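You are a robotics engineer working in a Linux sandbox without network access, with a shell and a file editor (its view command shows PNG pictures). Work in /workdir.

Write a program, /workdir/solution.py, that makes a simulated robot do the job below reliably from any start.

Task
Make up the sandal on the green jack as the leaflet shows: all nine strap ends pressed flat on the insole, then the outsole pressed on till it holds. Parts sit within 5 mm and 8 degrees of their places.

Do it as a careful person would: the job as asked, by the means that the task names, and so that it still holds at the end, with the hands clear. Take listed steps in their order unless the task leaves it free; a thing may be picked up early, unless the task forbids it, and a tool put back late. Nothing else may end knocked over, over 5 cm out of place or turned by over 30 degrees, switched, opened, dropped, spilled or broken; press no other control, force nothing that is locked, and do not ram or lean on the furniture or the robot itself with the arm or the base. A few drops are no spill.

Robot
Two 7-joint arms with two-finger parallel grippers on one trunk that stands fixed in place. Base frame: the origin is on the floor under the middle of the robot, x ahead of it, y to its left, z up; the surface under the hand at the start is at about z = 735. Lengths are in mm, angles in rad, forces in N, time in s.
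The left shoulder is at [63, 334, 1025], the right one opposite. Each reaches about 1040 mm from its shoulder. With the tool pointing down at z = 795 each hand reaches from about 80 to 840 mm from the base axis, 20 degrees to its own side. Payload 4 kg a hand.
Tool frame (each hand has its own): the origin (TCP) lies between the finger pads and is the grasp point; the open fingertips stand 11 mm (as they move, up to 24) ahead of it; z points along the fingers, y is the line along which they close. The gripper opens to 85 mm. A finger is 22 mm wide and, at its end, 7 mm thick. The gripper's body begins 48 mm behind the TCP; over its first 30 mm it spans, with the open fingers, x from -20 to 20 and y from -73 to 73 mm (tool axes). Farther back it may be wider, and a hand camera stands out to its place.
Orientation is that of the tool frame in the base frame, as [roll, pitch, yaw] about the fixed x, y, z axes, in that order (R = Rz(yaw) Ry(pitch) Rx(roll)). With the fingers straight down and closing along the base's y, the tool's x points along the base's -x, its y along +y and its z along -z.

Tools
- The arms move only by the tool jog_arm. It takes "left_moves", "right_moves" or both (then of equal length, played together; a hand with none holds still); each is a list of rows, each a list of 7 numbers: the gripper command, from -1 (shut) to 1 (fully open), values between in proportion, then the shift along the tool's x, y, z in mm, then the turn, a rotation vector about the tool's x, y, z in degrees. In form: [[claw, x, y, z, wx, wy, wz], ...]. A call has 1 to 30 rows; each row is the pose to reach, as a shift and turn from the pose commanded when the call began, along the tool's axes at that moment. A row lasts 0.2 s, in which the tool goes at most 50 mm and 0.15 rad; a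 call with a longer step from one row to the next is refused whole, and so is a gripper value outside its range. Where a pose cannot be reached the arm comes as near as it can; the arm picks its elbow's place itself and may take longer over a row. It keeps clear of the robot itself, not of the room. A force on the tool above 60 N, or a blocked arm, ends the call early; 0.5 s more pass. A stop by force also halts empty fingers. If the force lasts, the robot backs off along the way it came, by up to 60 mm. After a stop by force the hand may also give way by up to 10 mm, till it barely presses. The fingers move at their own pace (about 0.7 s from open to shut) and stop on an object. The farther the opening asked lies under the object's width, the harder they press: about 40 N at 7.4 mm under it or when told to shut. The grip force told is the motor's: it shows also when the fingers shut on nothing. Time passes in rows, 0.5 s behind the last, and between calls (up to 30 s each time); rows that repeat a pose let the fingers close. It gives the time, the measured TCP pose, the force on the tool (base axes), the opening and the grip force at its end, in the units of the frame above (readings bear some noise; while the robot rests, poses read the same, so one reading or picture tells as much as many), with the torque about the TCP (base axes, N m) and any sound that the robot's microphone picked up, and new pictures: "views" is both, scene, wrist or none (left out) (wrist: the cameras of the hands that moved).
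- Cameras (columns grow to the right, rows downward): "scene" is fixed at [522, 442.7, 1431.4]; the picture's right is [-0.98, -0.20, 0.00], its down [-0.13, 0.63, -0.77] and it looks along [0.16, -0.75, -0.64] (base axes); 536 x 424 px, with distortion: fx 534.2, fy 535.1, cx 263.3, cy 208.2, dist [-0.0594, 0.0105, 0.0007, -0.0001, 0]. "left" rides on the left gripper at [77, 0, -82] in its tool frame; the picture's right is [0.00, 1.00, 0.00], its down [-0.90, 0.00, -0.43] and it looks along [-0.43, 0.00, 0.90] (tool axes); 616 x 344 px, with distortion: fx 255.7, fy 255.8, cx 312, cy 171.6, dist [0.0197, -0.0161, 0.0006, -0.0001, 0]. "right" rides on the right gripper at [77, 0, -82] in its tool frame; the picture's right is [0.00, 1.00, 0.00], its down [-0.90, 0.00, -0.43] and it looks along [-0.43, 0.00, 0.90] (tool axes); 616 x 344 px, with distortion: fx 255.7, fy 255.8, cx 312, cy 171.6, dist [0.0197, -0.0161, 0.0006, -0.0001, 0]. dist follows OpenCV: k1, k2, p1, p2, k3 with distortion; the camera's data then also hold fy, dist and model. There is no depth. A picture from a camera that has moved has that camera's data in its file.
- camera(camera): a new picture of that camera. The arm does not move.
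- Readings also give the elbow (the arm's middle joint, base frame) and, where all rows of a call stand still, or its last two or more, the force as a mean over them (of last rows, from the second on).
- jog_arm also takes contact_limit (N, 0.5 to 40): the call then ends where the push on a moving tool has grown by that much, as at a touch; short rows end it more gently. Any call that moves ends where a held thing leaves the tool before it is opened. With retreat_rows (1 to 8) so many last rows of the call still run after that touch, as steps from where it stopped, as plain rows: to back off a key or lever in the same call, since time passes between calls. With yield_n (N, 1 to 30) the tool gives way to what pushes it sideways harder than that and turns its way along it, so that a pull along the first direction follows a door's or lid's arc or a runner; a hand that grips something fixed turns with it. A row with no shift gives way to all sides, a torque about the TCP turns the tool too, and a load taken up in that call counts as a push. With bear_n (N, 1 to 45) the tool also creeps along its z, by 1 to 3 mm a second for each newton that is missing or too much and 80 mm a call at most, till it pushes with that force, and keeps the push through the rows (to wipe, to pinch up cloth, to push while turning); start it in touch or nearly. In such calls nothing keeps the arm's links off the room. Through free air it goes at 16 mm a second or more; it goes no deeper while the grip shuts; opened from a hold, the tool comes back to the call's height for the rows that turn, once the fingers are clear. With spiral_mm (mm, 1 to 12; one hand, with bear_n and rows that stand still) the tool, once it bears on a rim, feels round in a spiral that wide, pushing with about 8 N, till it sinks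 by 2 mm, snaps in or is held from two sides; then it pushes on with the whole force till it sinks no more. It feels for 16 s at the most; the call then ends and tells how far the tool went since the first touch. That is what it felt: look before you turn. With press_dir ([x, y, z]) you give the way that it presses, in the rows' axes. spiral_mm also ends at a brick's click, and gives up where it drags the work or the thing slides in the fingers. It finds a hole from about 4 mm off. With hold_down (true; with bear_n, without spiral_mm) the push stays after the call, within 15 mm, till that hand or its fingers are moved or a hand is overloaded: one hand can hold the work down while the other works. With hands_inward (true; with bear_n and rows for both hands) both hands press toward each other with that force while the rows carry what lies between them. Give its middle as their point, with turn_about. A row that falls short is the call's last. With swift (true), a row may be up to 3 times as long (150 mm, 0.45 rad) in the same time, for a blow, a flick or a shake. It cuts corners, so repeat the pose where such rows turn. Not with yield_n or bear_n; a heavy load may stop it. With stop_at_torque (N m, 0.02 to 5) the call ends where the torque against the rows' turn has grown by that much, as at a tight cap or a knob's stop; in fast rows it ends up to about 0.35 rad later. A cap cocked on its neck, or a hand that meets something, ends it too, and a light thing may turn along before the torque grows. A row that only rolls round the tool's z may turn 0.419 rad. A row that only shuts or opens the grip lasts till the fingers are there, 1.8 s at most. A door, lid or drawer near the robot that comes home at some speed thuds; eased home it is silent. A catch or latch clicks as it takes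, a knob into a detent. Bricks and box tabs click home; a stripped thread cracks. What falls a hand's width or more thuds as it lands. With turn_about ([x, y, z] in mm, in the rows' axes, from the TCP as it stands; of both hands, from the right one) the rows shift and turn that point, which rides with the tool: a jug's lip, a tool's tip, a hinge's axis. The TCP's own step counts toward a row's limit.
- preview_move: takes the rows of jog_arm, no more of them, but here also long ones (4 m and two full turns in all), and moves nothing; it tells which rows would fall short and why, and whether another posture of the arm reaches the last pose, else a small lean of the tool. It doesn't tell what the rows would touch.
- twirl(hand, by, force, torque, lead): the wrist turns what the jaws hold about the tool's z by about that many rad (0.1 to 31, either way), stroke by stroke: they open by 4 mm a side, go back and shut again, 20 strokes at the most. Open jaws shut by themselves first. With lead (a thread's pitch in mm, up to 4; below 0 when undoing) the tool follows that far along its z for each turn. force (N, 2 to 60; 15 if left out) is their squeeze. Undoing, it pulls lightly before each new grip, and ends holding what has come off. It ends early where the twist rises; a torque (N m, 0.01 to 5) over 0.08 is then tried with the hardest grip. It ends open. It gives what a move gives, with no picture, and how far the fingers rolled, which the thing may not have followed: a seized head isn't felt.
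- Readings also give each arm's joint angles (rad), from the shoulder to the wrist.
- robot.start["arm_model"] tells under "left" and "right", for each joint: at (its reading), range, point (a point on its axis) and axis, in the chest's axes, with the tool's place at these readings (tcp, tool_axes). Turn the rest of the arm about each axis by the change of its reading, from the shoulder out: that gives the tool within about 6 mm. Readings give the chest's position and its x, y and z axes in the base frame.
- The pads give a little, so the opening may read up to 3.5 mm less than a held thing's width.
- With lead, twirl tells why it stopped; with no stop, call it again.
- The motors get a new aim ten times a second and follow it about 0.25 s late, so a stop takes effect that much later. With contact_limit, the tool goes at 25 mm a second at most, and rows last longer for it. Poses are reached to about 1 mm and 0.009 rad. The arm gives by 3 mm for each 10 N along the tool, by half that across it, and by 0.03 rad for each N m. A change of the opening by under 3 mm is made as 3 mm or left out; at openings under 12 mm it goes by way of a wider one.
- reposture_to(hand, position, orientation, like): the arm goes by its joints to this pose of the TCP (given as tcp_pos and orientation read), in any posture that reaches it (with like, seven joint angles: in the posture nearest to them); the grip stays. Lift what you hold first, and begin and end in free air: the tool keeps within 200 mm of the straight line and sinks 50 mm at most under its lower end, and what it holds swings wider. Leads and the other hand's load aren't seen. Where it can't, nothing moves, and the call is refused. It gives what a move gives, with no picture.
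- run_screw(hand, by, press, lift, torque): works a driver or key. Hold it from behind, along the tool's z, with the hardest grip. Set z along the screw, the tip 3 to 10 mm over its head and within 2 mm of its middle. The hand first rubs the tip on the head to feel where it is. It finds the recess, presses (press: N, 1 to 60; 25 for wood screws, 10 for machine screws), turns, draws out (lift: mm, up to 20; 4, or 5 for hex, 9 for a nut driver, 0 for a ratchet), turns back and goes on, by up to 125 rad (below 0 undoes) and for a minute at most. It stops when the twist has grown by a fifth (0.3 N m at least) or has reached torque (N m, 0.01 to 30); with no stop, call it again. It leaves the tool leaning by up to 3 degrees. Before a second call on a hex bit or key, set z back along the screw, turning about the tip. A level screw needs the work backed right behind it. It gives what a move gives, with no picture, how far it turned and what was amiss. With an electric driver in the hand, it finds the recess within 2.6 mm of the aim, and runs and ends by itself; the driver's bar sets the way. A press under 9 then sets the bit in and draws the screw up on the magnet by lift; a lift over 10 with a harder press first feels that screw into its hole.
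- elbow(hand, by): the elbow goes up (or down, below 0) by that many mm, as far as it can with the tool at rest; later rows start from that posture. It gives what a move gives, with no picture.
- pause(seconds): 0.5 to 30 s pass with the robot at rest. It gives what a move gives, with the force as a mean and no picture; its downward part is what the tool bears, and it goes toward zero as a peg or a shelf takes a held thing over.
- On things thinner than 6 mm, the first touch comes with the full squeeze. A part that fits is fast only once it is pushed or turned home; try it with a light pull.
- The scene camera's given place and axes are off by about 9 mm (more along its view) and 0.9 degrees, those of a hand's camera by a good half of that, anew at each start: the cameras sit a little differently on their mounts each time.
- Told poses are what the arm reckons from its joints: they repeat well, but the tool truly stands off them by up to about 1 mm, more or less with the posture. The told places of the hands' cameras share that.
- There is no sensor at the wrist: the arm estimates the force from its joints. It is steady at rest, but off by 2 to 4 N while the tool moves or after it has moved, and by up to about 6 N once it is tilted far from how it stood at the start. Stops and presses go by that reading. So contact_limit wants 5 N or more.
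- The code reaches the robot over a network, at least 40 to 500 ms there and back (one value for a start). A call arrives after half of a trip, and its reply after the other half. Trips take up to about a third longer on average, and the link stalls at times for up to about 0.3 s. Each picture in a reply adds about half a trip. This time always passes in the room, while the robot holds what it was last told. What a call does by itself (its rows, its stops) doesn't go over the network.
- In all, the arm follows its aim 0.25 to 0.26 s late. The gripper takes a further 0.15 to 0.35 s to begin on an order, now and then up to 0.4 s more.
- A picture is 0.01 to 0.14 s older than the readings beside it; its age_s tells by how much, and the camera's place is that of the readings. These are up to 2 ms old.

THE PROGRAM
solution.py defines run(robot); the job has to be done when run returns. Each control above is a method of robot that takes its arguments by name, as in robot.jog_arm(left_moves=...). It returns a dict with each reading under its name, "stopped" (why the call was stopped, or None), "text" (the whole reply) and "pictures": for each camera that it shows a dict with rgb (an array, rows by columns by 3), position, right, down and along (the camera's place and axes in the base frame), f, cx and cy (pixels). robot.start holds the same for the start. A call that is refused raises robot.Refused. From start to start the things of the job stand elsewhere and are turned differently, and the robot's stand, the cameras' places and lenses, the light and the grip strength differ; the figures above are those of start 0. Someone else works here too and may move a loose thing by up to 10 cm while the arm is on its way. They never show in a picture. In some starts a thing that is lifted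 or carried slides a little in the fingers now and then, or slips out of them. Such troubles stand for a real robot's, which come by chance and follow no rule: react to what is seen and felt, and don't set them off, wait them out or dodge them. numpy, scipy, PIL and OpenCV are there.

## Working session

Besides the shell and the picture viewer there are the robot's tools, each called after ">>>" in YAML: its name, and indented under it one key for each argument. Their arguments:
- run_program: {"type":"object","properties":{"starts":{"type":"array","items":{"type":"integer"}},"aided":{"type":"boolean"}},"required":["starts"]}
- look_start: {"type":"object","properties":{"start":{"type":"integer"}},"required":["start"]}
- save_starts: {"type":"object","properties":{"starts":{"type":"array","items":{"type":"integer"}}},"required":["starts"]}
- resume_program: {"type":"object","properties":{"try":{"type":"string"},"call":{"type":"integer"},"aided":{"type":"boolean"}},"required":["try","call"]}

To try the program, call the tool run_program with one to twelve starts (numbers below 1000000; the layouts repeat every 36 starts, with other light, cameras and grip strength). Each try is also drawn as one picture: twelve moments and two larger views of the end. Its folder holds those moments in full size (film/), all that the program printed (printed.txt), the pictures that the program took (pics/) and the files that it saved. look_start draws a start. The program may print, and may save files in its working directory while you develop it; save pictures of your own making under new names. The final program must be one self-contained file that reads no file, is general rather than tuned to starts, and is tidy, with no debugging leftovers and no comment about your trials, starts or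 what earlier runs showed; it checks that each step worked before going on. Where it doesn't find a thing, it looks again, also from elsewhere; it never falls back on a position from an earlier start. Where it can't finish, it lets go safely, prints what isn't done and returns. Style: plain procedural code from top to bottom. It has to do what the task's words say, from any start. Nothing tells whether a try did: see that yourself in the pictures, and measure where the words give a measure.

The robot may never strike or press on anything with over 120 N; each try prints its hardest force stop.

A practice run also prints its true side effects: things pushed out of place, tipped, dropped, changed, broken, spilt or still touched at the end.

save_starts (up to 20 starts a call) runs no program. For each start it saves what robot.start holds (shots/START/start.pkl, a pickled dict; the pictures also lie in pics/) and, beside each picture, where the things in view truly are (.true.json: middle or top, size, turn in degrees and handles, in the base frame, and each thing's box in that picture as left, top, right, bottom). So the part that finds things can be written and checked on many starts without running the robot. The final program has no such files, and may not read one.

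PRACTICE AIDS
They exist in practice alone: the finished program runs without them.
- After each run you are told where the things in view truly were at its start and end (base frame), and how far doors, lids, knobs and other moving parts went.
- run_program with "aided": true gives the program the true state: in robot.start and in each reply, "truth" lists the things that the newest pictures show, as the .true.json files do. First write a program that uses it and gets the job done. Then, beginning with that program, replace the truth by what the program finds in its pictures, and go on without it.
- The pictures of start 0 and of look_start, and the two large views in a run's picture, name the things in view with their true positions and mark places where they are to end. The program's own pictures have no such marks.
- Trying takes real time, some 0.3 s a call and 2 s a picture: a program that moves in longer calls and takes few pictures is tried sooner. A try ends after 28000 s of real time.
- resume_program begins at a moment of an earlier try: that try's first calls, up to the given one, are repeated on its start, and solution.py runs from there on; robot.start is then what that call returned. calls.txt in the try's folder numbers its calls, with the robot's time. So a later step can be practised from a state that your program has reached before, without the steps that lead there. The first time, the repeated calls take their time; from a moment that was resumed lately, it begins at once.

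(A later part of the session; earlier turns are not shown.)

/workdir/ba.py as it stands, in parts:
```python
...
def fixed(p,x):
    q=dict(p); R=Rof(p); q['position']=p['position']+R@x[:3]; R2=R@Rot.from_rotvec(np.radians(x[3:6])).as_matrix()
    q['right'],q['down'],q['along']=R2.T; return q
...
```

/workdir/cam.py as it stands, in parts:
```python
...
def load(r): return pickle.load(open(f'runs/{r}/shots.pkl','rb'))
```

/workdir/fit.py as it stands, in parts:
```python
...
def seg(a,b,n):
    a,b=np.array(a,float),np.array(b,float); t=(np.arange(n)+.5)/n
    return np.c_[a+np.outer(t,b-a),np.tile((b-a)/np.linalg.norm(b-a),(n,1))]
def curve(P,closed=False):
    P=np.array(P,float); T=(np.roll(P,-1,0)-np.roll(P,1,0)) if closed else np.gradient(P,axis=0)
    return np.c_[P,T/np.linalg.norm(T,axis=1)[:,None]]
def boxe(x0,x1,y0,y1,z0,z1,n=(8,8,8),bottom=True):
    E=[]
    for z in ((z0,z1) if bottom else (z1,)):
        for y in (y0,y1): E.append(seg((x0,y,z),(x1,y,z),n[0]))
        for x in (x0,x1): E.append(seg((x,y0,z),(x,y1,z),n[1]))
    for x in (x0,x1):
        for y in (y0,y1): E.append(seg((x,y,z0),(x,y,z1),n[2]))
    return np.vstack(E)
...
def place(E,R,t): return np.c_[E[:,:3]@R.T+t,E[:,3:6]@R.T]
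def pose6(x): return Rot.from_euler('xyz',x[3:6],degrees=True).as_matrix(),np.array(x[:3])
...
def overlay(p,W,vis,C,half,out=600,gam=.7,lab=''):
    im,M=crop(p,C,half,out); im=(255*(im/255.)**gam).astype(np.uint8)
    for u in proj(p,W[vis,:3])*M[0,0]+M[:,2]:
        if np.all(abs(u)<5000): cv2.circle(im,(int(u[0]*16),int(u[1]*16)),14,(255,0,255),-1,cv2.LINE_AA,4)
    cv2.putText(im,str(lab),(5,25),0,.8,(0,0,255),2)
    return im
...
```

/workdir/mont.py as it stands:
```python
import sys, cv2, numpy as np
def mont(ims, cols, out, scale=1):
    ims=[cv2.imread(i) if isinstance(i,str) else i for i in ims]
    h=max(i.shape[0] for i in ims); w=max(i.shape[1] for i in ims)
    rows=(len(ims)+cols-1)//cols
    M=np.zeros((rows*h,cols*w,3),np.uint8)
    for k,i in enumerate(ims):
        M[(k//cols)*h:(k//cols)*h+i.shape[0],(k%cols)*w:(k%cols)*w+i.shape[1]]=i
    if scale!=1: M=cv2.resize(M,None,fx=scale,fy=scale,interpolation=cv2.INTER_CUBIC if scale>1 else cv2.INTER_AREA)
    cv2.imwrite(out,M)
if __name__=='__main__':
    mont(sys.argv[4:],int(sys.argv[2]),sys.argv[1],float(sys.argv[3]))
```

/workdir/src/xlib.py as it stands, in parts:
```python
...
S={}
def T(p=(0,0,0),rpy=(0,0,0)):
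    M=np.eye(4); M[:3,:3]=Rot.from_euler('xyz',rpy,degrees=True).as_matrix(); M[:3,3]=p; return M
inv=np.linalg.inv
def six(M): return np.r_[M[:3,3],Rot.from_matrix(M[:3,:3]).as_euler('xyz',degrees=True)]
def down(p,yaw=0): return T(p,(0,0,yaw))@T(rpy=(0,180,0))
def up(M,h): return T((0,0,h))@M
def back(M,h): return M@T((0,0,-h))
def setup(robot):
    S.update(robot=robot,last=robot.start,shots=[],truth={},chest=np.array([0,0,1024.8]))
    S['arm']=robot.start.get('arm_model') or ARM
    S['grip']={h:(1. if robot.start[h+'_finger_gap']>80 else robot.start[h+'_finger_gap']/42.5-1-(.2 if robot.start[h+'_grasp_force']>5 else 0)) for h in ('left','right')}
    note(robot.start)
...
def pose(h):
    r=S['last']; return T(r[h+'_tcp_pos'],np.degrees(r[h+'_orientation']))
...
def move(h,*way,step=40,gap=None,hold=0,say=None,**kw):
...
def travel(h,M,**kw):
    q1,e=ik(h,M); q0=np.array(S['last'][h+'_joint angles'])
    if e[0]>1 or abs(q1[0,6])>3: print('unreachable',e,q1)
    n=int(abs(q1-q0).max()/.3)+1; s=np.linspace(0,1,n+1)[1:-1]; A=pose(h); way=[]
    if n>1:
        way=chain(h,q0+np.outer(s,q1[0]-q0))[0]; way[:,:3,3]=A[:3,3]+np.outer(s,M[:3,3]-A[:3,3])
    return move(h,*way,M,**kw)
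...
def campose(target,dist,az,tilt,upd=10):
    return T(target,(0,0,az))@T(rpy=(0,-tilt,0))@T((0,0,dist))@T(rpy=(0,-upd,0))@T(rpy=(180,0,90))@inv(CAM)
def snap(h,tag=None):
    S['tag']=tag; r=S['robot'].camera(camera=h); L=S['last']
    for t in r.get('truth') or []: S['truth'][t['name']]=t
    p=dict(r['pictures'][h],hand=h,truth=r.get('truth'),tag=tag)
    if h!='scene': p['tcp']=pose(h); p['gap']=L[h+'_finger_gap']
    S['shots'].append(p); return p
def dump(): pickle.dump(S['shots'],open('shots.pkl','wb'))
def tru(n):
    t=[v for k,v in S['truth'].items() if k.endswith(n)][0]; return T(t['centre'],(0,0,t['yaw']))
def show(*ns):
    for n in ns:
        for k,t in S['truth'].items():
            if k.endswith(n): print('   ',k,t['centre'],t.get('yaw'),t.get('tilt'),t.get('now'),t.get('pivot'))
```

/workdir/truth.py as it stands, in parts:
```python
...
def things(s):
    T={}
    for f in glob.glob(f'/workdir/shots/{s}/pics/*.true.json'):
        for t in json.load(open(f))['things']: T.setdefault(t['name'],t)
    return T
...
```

View /workdir/v/a.png

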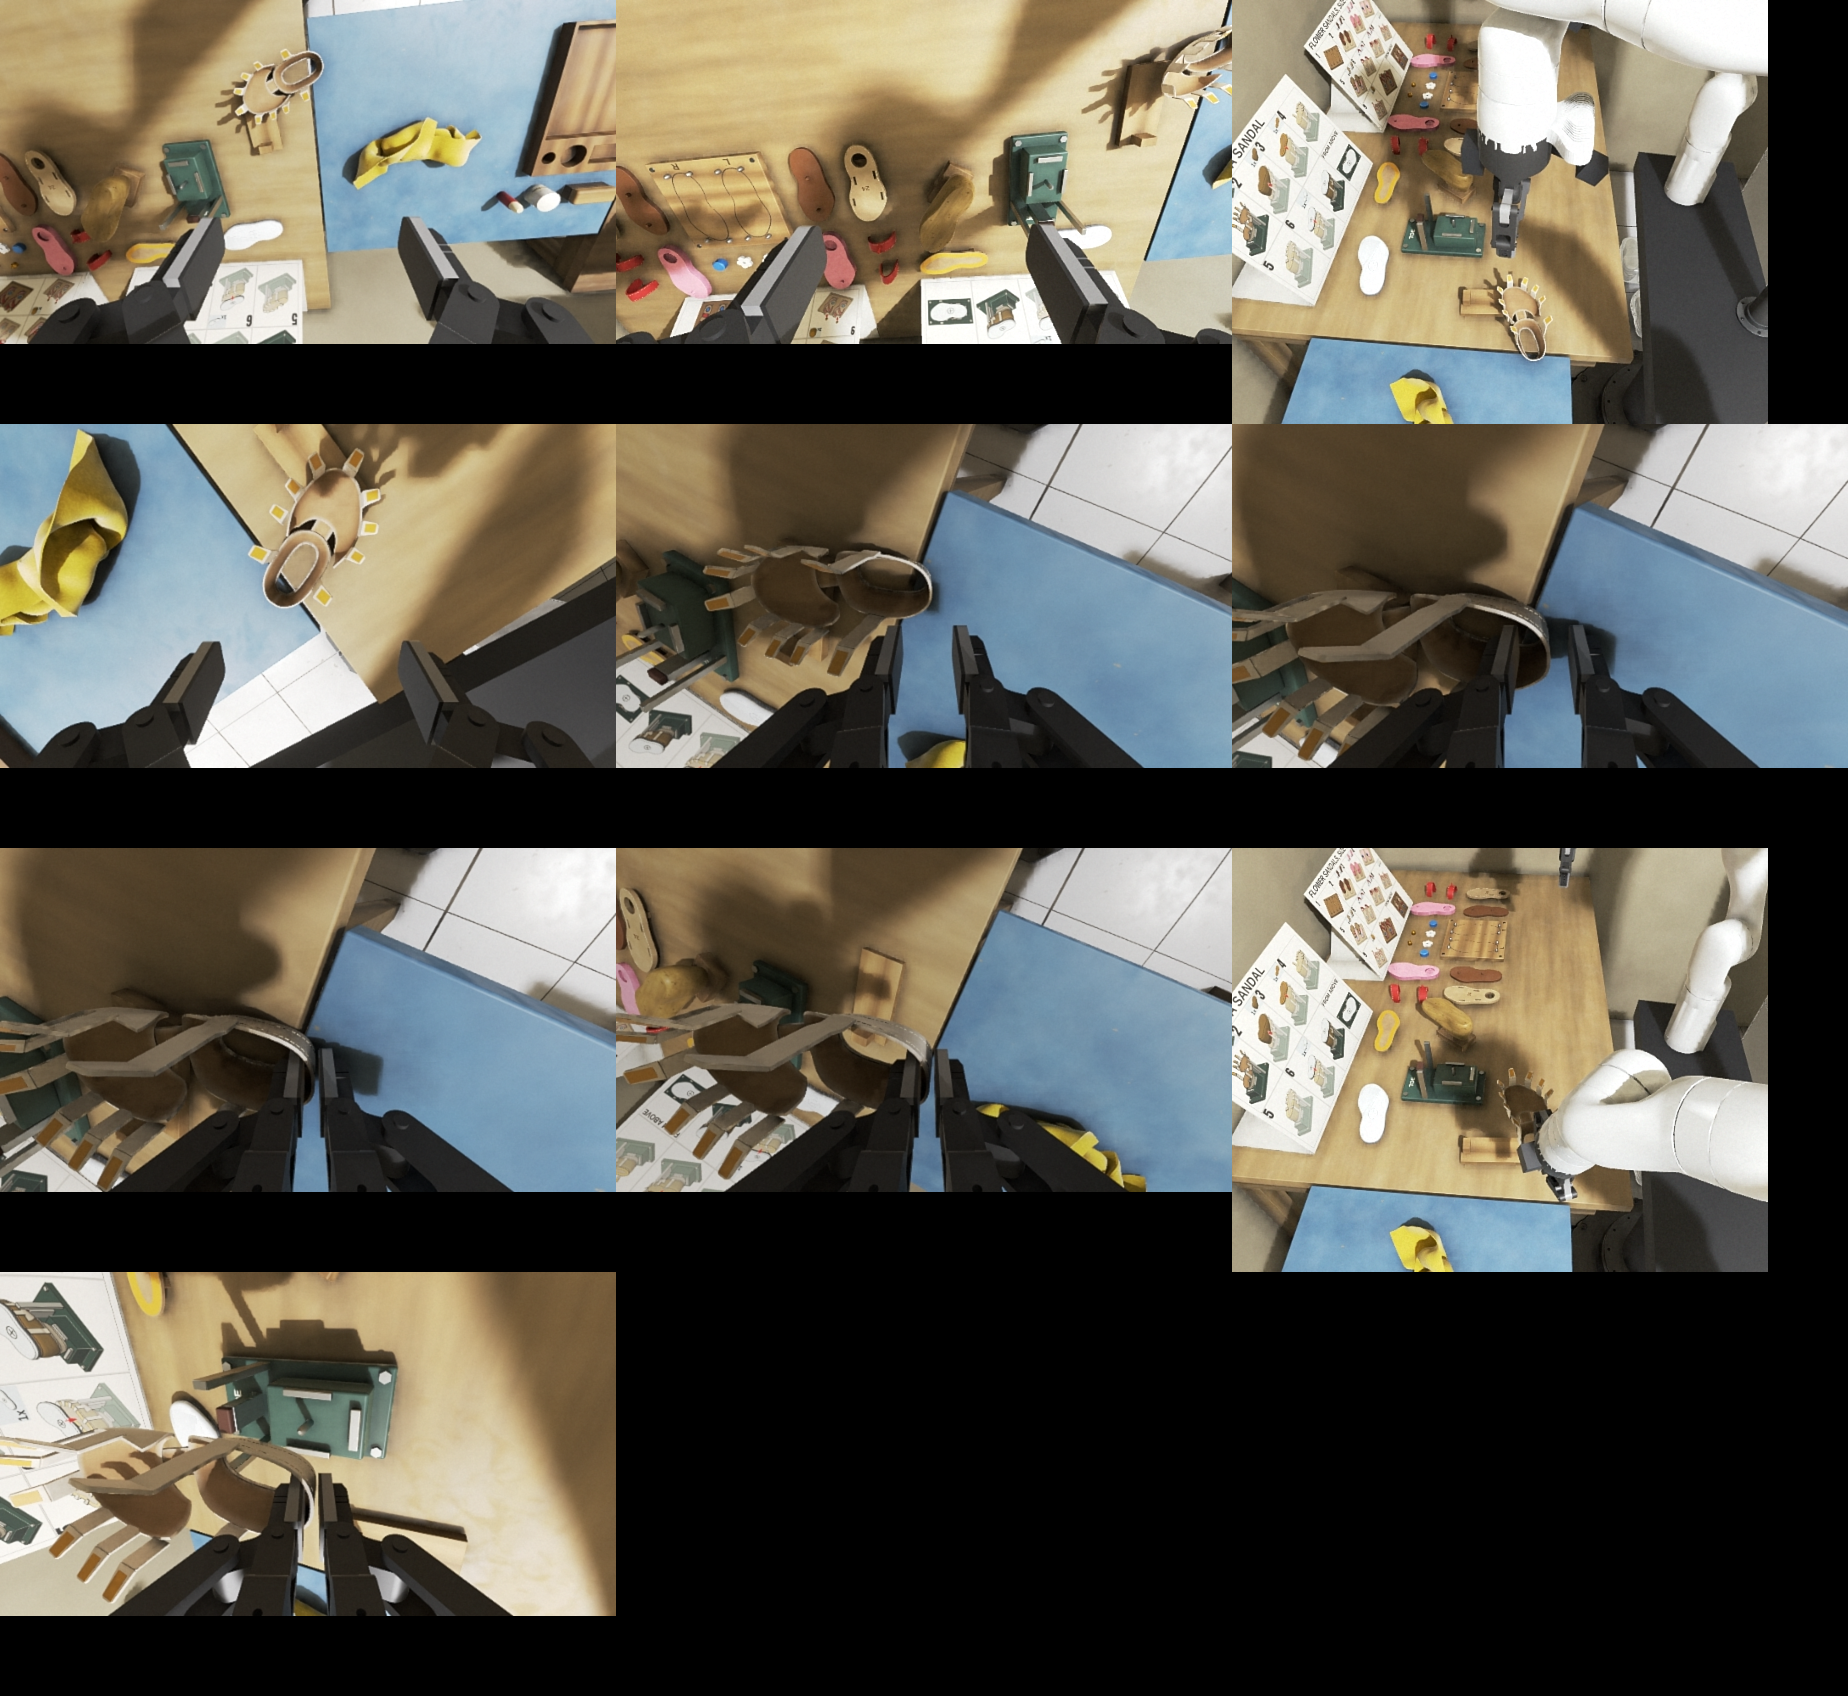

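View /workdir/runs/007_start29/film.png

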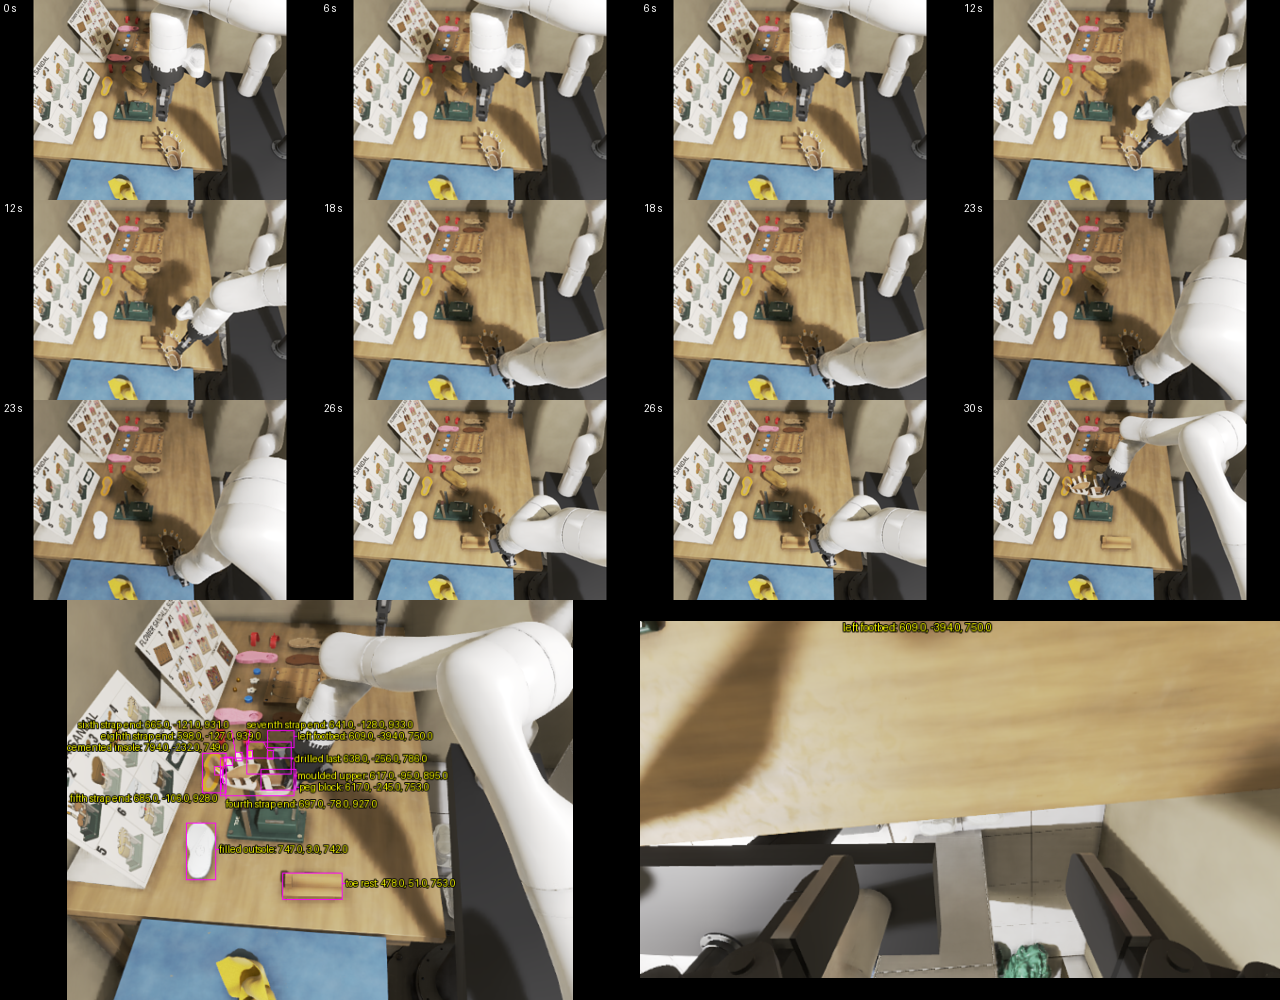

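```bash
cd /workdir; cat >> src/xlib.py <<'E'
ORD='first second third fourth fifth sixth seventh eighth ninth'.split()
PIV=np.array([(10.1,33.9,90),(33,34,87),(56.9,30,71),(72.7,9.7,0),(60,-13.6,-50),(40,-26.5,-65),(17.2,-30.6,-90),(-26.3,-25.6,-90),(-26.1,28.3,90)])
def utruth():
    L={t['name']:t for t in S['shots'][-1]['truth']}
    A=[(0,0,0)];B=[L['moulded upper']['centre']]
    for o,p in zip(ORD,PIV):
        if o+' strap end' in L: A.append((p[0],p[1],34.5)); B.append(L[o+' strap end']['pivot'])
    if len(A)<3: return tru('upper')
    A,B=np.array(A),np.array(B); M=np.eye(4); M[:3,:3]=Rot.align_vectors(B-B.mean(0),A-A.mean(0))[0].as_matrix(); M[:3,3]=B.mean(0)-M[:3,:3]@A.mean(0); return M
def rel(n): return six(inv(J)@tru(n))
E
cat > src/x2.py <<'E'
J=T((611.3,-92.6,735),(0,0,5.16))
def pick(h,G,gap,width):
    travel(h,up(back(G,40),110),gap=gap,say='over')
    move(h,back(G,40)); move(h,G,step=15,contact_limit=6,say='in')
    move(h,gap=0,hold=5,say='shut')
def run(robot):
    setup(robot); h='left'; snap(h)
    H=inv(pose(h))@utruth(); print(six(H))
    P=J@T((3.5,-1.7,84.4))@inv(H)
    move(h,up(P,55),hold=1); move(h,up(P,55),say='above'); snap(h); print(six(inv(J)@utruth()))
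    move(h,up(P,8),step=8,contact_limit=5,say='near'); snap(h); print(six(inv(J)@utruth()))
    move(h,up(P,-4),step=2,contact_limit=5,say='down'); snap(h); print(six(inv(J)@utruth()))
    move(h,gap=24,hold=4,say='open'); snap(h); print(six(inv(J)@utruth()))
    move(h,back(pose(h),50),up(back(pose(h),50),80),step=15,say='out'); snap(h); print(six(inv(J)@utruth()))
    travel(h,down((400,300,1000),180),gap=85)
    h='right'
    travel(h,campose((638,-256,800),280,180,0)); snap(h); show('last')
    L=tru('last'); G=down((-47,-1.5,34),180)
    pick(h,L@G,62,42); snap(h); show('last')
    move(h,up(L@G,25),step=6,say='lift'); move(h,up(L@G,150),say='lift'); snap(h); show('last')
    H=inv(pose(h))@tru('last'); print(six(H),six(inv(G)))
    P=J@T((1.5,0,81.4))@inv(H)
    travel(h,up(P,110)); move(h,up(P,85),say='above'); snap(h); print(rel('last'))
    move(h,up(P,30),step=8,contact_limit=5,say='near'); snap(h); print(rel('last'),six(inv(J)@utruth()))
    move(h,up(P,-4),step=3,contact_limit=8,say='down'); snap(h); print(rel('last'),six(inv(J)@utruth()))
    move(h,gap=56,hold=4,say='open')
    move(h,up(P,40),up(P,130),step=20,say='out'); snap(h); print(rel('last'),six(inv(J)@utruth()))
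    dump()
E
cat src/arm.py src/xlib.py src/x2.py > solution.py
```

```text
(no output)
```

>>> resume_program:
  try: "007_start29"
  call: 14
  aided: true

```text
start 29: the program ran to its end; ended at 71 s after 33 calls; force stops 0; side effects: none; picture: runs/008_start29/film.png
truly, at the start (base frame, mm): moulded upper middle [405.0, 97.0, 769.0], turned -65.0 degrees; drilled last middle [638.0, -256.0, 786.0], turned -30.0 degrees; cemented insole middle [794.0, -232.0, 749.0], turned -83.0 degrees; filled outsole middle [747.0, 3.0, 742.0], turned -73.0 degrees; ninth strap end middle [424.0, 135.0, 811.0], turned to 125.0 degrees (shut 0.0, open 125.0); first strap end middle [444.0, 105.0, 810.0], turned to 125.0 degrees (shut 0.0, open 125.0); second strap end middle [454.0, 84.0, 810.0], turned to 125.0 degrees (shut 0.0, open 125.0); eighth strap end middle [366.0, 108.0, 811.0], turned to 125.0 degrees (shut 0.0, open 125.0); third strap end middle [461.0, 59.0, 810.0], turned to 125.0 degrees (shut 0.0, open 125.0); seventh strap end middle [381.0, 67.0, 810.0], turned to 125.0 degrees (shut 0.0, open 125.0); sixth strap end middle [395.0, 47.0, 810.0], turned to 125.0 degrees (shut 0.0, open 125.0); fifth strap end middle [417.0, 33.0, 810.0], turned to 125.0 degrees (shut 0.0, open 125.0); fourth strap end middle [447.0, 32.0, 810.0], turned to 125.0 degrees (shut 0.0, open 125.0); peg block middle [617.0, -245.0, 753.0], turned -30.0 degrees; left footbed middle [609.0, -394.0, 750.0], turned 5.0 degrees; rib rest middle [608.0, -394.0, 741.0], turned 5.0 degrees
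truly, at the end (base frame, mm): moulded upper middle [635.0, -90.0, 830.0], turned 2.0 degrees; drilled last middle [631.0, -88.0, 827.0], turned 1.0 degrees; cemented insole middle [794.0, -232.0, 749.0], turned -83.0 degrees; filled outsole middle [747.0, 3.0, 742.0], turned -73.0 degrees; eighth strap end middle [625.0, -121.0, 878.0], turned to 125.0 degrees (shut 0.0, open 125.0); ninth strap end middle [622.0, -57.0, 878.0], turned to 125.0 degrees (shut 0.0, open 125.0); first strap end middle [656.0, -51.0, 865.0], turned to 125.0 degrees (shut 0.0, open 125.0); seventh strap end middle [665.0, -124.0, 863.0], turned to 125.0 degrees (shut 0.0, open 125.0); second strap end middle [678.0, -50.0, 857.0], turned to 125.0 degrees (shut 0.0, open 125.0); sixth strap end middle [688.0, -118.0, 855.0], turned to 125.0 degrees (shut 0.0, open 125.0); third strap end middle [702.0, -54.0, 849.0], turned to 125.0 degrees (shut 0.0, open 125.0); fifth strap end middle [708.0, -104.0, 848.0], turned to 125.0 degrees (shut 0.0, open 125.0); fourth strap end middle [720.0, -77.0, 843.0], turned to 125.0 degrees (shut 0.0, open 125.0); peg block middle [617.0, -245.0, 753.0], turned -30.0 degrees; polishing cloth middle [532.0, 341.0, 755.0], its own corners [[500.0, 457.0, 738.0], [529.0, 358.0, 736.0], [633.0, 242.0, 736.0], [483.0, 376.0, 748.0]], 20% lying open; toe rest middle [478.0, 51.0, 753.0], turned 8.0 degrees
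truly, parts that move: ninth strap end turns from 0 (shut) to 125 (open) degrees: 125 at the start, 125 to 125 on the way, 125 at the end; first strap end turns from 0 (shut) to 125 (open) degrees: 125 at the start, 125 to 125 on the way, 125 at the end; second strap end turns from 0 (shut) to 125 (open) degrees: 125 at the start, 125 to 125 on the way, 125 at the end; eighth strap end turns from 0 (shut) to 125 (open) degrees: 125 at the start, 125 to 125 on the way, 125 at the end; third strap end turns from 0 (shut) to 125 (open) degrees: 125 at the start, 125 to 125 on the way, 125 at the end; seventh strap end turns from 0 (shut) to 125 (open) degrees: 125 at the start, 125 to 125 on the way, 125 at the end; sixth strap end turns from 0 (shut) to 125 (open) degrees: 125 at the start, 125 to 125 on the way, 125 at the end; fifth strap end turns from 0 (shut) to 125 (open) degrees: 125 at the start, 125 to 125 on the way, 125 at the end
.7 92.2 -0.1  0.7 -0. ]
down t 36.2 left stopped in row 6 (left hand): the force on the tool changed by as much as was asked; the commanded pose now lies on the row's line, as far along as the tool got at [543.  -99.9 817.6] err [ 0.4 -3.2 -4.9 -0.1  0.2  0. ] F [-1.4, -0.5, 0.9] gap 8.1 38.2 None
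[ 4.5 -2.  86.5 -0.   0.7  0.1]
open t 38.3 left None at [543.1 -99.9 817.7] err [ 0.  -0.1 -0.  -0.   0.   0. ] F [-2.2, -0.2, -0.5] gap 24.0 0.0 None
[ 5.3 -2.2 84.6  0.2  2.1  0.1]
out t 41.1 left None at [ 520.6 -101.6  942.3] err [-0.1  0.8  0.  -0.1  0.1 -0.1] F [-1.1, 0.2, -0.6] gap 24.0 0.0 None
[ 5.3 -2.2 84.6  0.2  2.1  0.1]
    drilled last [638.0, -256.0, 786.0] -30.0 0 None None
over t 49.7 right None at [ 596.5 -233.6  970.3] err [-0.1 -0.1 -0.3  0.   0.   0.1] F [-0.7, 0.5, 1.6] gap 62.4 0.0 None
in t 53.2 right None at [ 596.7 -233.7  819.9] err [ 0.1 -0.2  0.1  0.   0.   0.2] F [0.7, 0.0, 2.0] gap 62.4 0.2 None
shut t 55.6 right None at [ 596.7 -233.8  820.6] err [ 0.1  0.1 -0.7 -0.1  0.1 -0.4] F [1.1, -0.8, 1.8] gap 45.9 38.5 None
    drilled last [638.0, -256.0, 787.0] -30.0 1 None None
lift t 57.3 right None at [ 596.5 -233.9  845.3] err [ 0.   0.1 -0.3  0.  -0.1  0.3] F [-1.5, 0.7, -1.6] gap 45.9 39.0 None
lift t 58.7 right None at [ 596.3 -233.9  969.4] err [-0.2  0.2  0.6  0.  -0.2 -0.2] F [-0.7, -0.2, -1.6] gap 45.9 38.7 None
    drilled last [637.0, -255.0, 935.0] -30.0 1 None None
[ 45.9  -1.9  34.3 180.    0.2   0.2] [ 47.   -1.5  34.  180.    0.   -0. ]
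above t 61.6 right None at [567.5 -98.9 935.6] err [0.1 0.3 0.2 0.2 0.1 0.4] F [-1.3, -0.5, 0.4] gap 45.9 38.6 None
[  2.7  -0.6 166.    0.    0.   -1.2]
near t 64.5 right None at [567.4 -98.1 880.7] err [ 0.1 -0.5  0.1  0.2 -0.  -0.1] F [-0.2, 0.8, 1.3] gap 45.9 39.4 None
[  2.7   0.4 111.    0.    0.   -0.2] [ 5.3 -2.2 84.6  0.2  2.1  0.1]
down t 66.4 right stopped in row 6 (right hand): the force on the tool changed by as much as was asked; the commanded pose now lies on the row's line, as far along as the tool got at [567.7 -98.5 874.8] err [  0.3  -0.1 -28.    0.2  -0.   -0.1] F [-0.9, -0.8, 1.4] gap 45.9 38.8 None
[  2.7  -0.6 105.    0.    0.   -0.2] [ 5.3 -2.2 84.6  0.2  2.1  0.1]
open t 68.6 right None at [567.7 -98.5 874.9] err [-0.  -0.  -0.1 -0.   0.   0. ] F [-0.6, -0.5, 1.1] gap 56.1 0.1 None
out t 70.6 right None at [567.4 -98.6 980.8] err [ 0.  -0.  -0.   0.2  0.1 -0.1] F [-1.7, -0.4, 0.9] gap 56.1 0.1 None
[20.   2.8 92.   0.   0.  -4.2] [23.6  0.6 94.8  0.  18.9 -3.3]
```

```bash
cd /workdir; cat runs/008_start29/printed.txt | head -8; cat runs/008_start29/calls.txt | tr '\n' ';'; python mont.py v/a.png 3 1 runs/008_start29/pics/0*[0-9]_{left,right}.png
```

```text
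[   1.7  -67.1   28.8 -179.8  -26.   -89.3]
above t 31.4 left None at [541.8 -99.9 870.6] err [ 0.2  0.5 -0.   0.4 -0.3  0.2] F [-0.3, 0.3, -1.3] gap 8.1 39.2 None
[  3.4  -2.3 140.6   0.2   0.    0.2]
near t 34.0 left None at [541.8 -99.8 823. ] err [ 0.1  0.8  0.5 -0.2  0.2  0. ] F [-1.7, 0.5, 1.2] gap 8.1 38.9 None
[ 3.4 -1.7 92.2 -0.1  0.7 -0. ]
down t 36.2 left stopped in row 6 (left hand): the force on the tool changed by as much as was asked; the commanded pose now lies on the row's line, as far along as the tool got at [543.  -99.9 817.6] err [ 0.4 -3.2 -4.9 -0.1  0.2  0. ] F [-1.4, -0.5, 0.9] gap 8.1 38.2 None
[ 4.5 -2.  86.5 -0.   0.7  0.1]
open t 38.3 left None at [543.1 -99.9 817.7] err [ 0.  -0.1 -0.  -0.   0.   0. ] F [-2.2, -0.2, -0.5] gap 24.0 0.0 None
1 6.2 s jog_arm;2 12.2 s jog_arm;3 12.3 s camera;4 17.5 s jog_arm;5 17.6 s camera;6 21.1 s jog_arm;7 21.1 s camera;8 23.4 s jog_arm;9 23.5 s camera;10 24.7 s jog_arm;11 26.1 s jog_arm;12 26.2 s camera;13 26.4 s camera;14 29.4 s jog_arm;15 29.5 s camera;16 30.6 s jog_arm;17 31.4 s jog_arm;18 31.5 s camera;19 34.0 s jog_arm;20 34.1 s camera;21 36.2 s jog_arm;22 36.3 s camera;23 38.3 s jog_arm;24 38.4 s camera;25 41.1 s jog_arm;26 41.2 s camera;27 44.4 s jog_arm;28 47.7 s jog_arm;29 47.8 s camera;30 49.7 s jog_arm;31 51.1 s jog_arm;32 53.2 s jog_arm;33 55.6 s jog_arm;34 55.7 s camera;35 57.3 s jog_arm;36 58.7 s jog_arm;37 58.8 s camera;38 60.7 s jog_arm;39 61.6 s jog_arm;40 61.7 s camera;41 64.5 s jog_arm;42 64.6 s camera;43 66.4 s jog_arm;44 66.5 s camera;45 68.6 s jog_arm;46 70.6 s jog_arm;47 70.7 s camera;
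```

View /workdir/v/a.png

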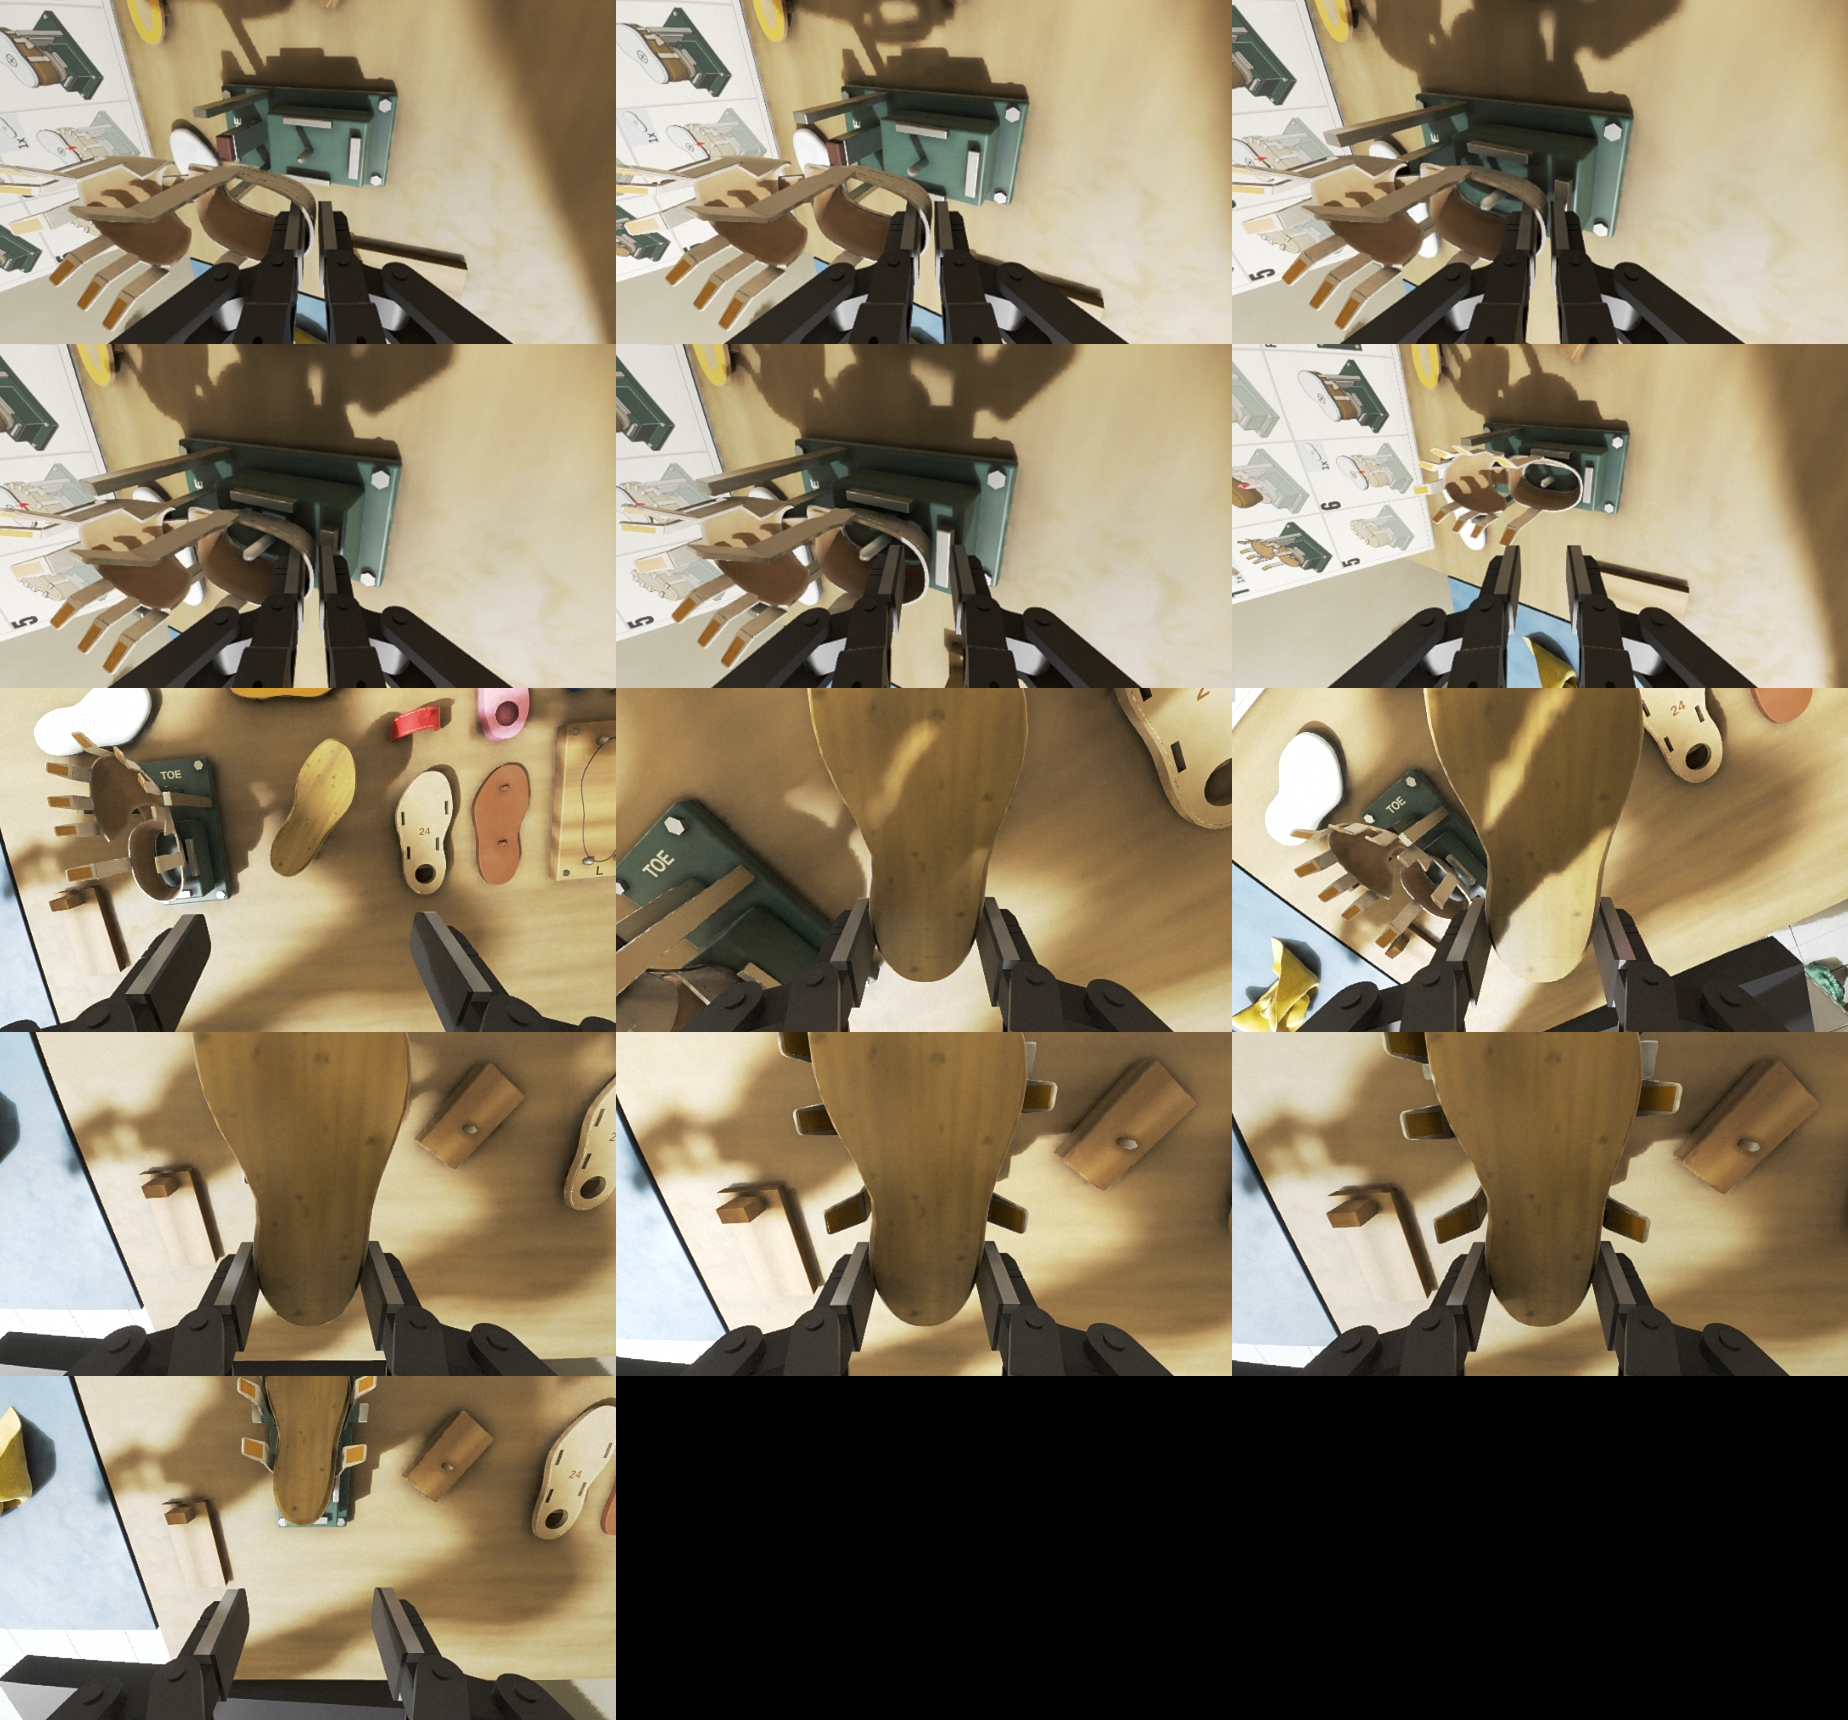

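```bash
cd /workdir; export OMP_NUM_THREADS=1 OPENBLAS_NUM_THREADS=1; cat > t.py <<'E'
from fit import *
from truth import things
D=[]
for s in range(36):
    T=things(s)
    if 'peg block' in T and 'drilled last' in T:
        l,b=T['drilled last'],T['peg block']; R=Rot.from_euler('z',l['yaw'],degrees=True).as_matrix()
        D.append([*(R.T@(np.array(b['centre'])-l['centre'])),b['yaw']-l['yaw']])
print(np.mean(D,0),np.std(D,0))
S=load('006_start29'); Jc=pickle.load(open('jack_cam.pkl','rb'))
R,t=pose6([611.3,-92.6,735,0,0,5.16])
ims=[]
a=np.arange(8)*np.pi/4
for i in (17,18,19,20,21,22,23,24,25,26,27,33):
    p=fixed(S[i],Jc[S[i]['hand']])
    W=place(np.vstack([seg((-25,0,50),(-25,0,75),5),curve(np.c_[-25+4*np.cos(a),4*np.sin(a),50+0*a],True)]),R,t)
    ims.append(overlay(p,W,np.ones(len(W),bool),R@[-25,0,62]+t,22,300,lab=i))
S=load('008_start29')
for i in (9,10,11,12):
    p=fixed(S[i],Jc[S[i]['hand']]); R,t=pose6([617,-245,735,0,0,-30])
    W=place(np.vstack([seg((0,0,20),(0,0,36),4),boxe(-42.5,42.5,-25,25,0,20,(8,5,2))]),R,t)
    ims.append(overlay(p,W,np.ones(len(W),bool),R@[0,0,20]+t,50,300,lab=i))
mont(ims,6,'v/a.png')
E
python t.py
```

```text
[-22.987  -0.724 -33.      0.   ] [0.457 0.294 0.    0.   ]
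```

View /workdir/v/a.png

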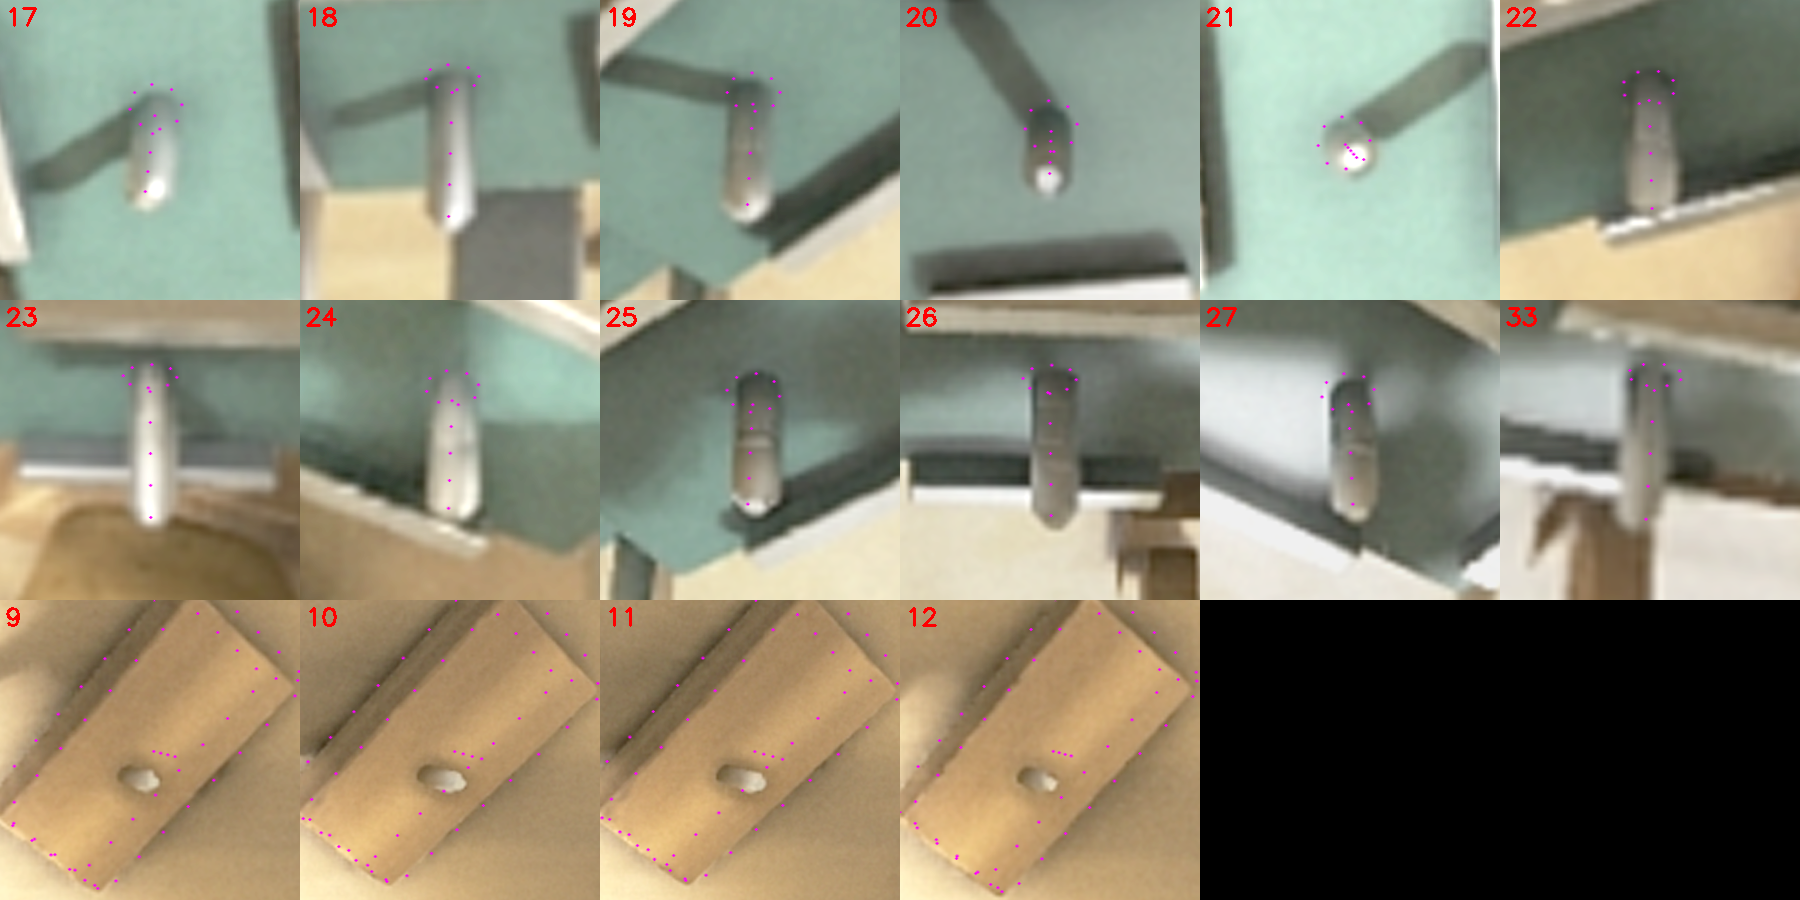

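```bash
cd /workdir; cat > src/x2.py <<'E'
J=T((611.3,-92.6,735),(0,0,5.16))
def run(robot):
    setup(robot); h='right'; snap(h)
    H=inv(pose(h))@tru('last'); print(six(H))
    P=J@T((6.5,0,81.4))@inv(H)
    move(h,up(P,80),say='above');
    move(h,up(P,30),step=8,contact_limit=5,say='near'); snap(h); print(rel('last'),six(inv(J)@utruth()))
    r=move(h,up(P,-4),step=3,contact_limit=8,say='down'); snap(h); print(rel('last'),six(inv(J)@utruth()))
    if rel('last')[2]>95:
        r=move(h,hold=4,bear_n=10,spiral_mm=5,say='spiral'); print(r['text']); snap(h); print(rel('last'),six(inv(J)@utruth()))
    r=move(h,hold=6,bear_n=15,say='bear'); snap(h); print(rel('last'),six(inv(J)@utruth()))
    move(h,gap=56,hold=4,say='open')
    move(h,up(P,40),up(P,130),step=20,say='out'); snap(h); print(rel('last'),six(inv(J)@utruth()))
    show('last','upper')
    dump()
E
cat src/arm.py src/xlib.py src/x2.py > solution.py
```

```text
(no output)
```

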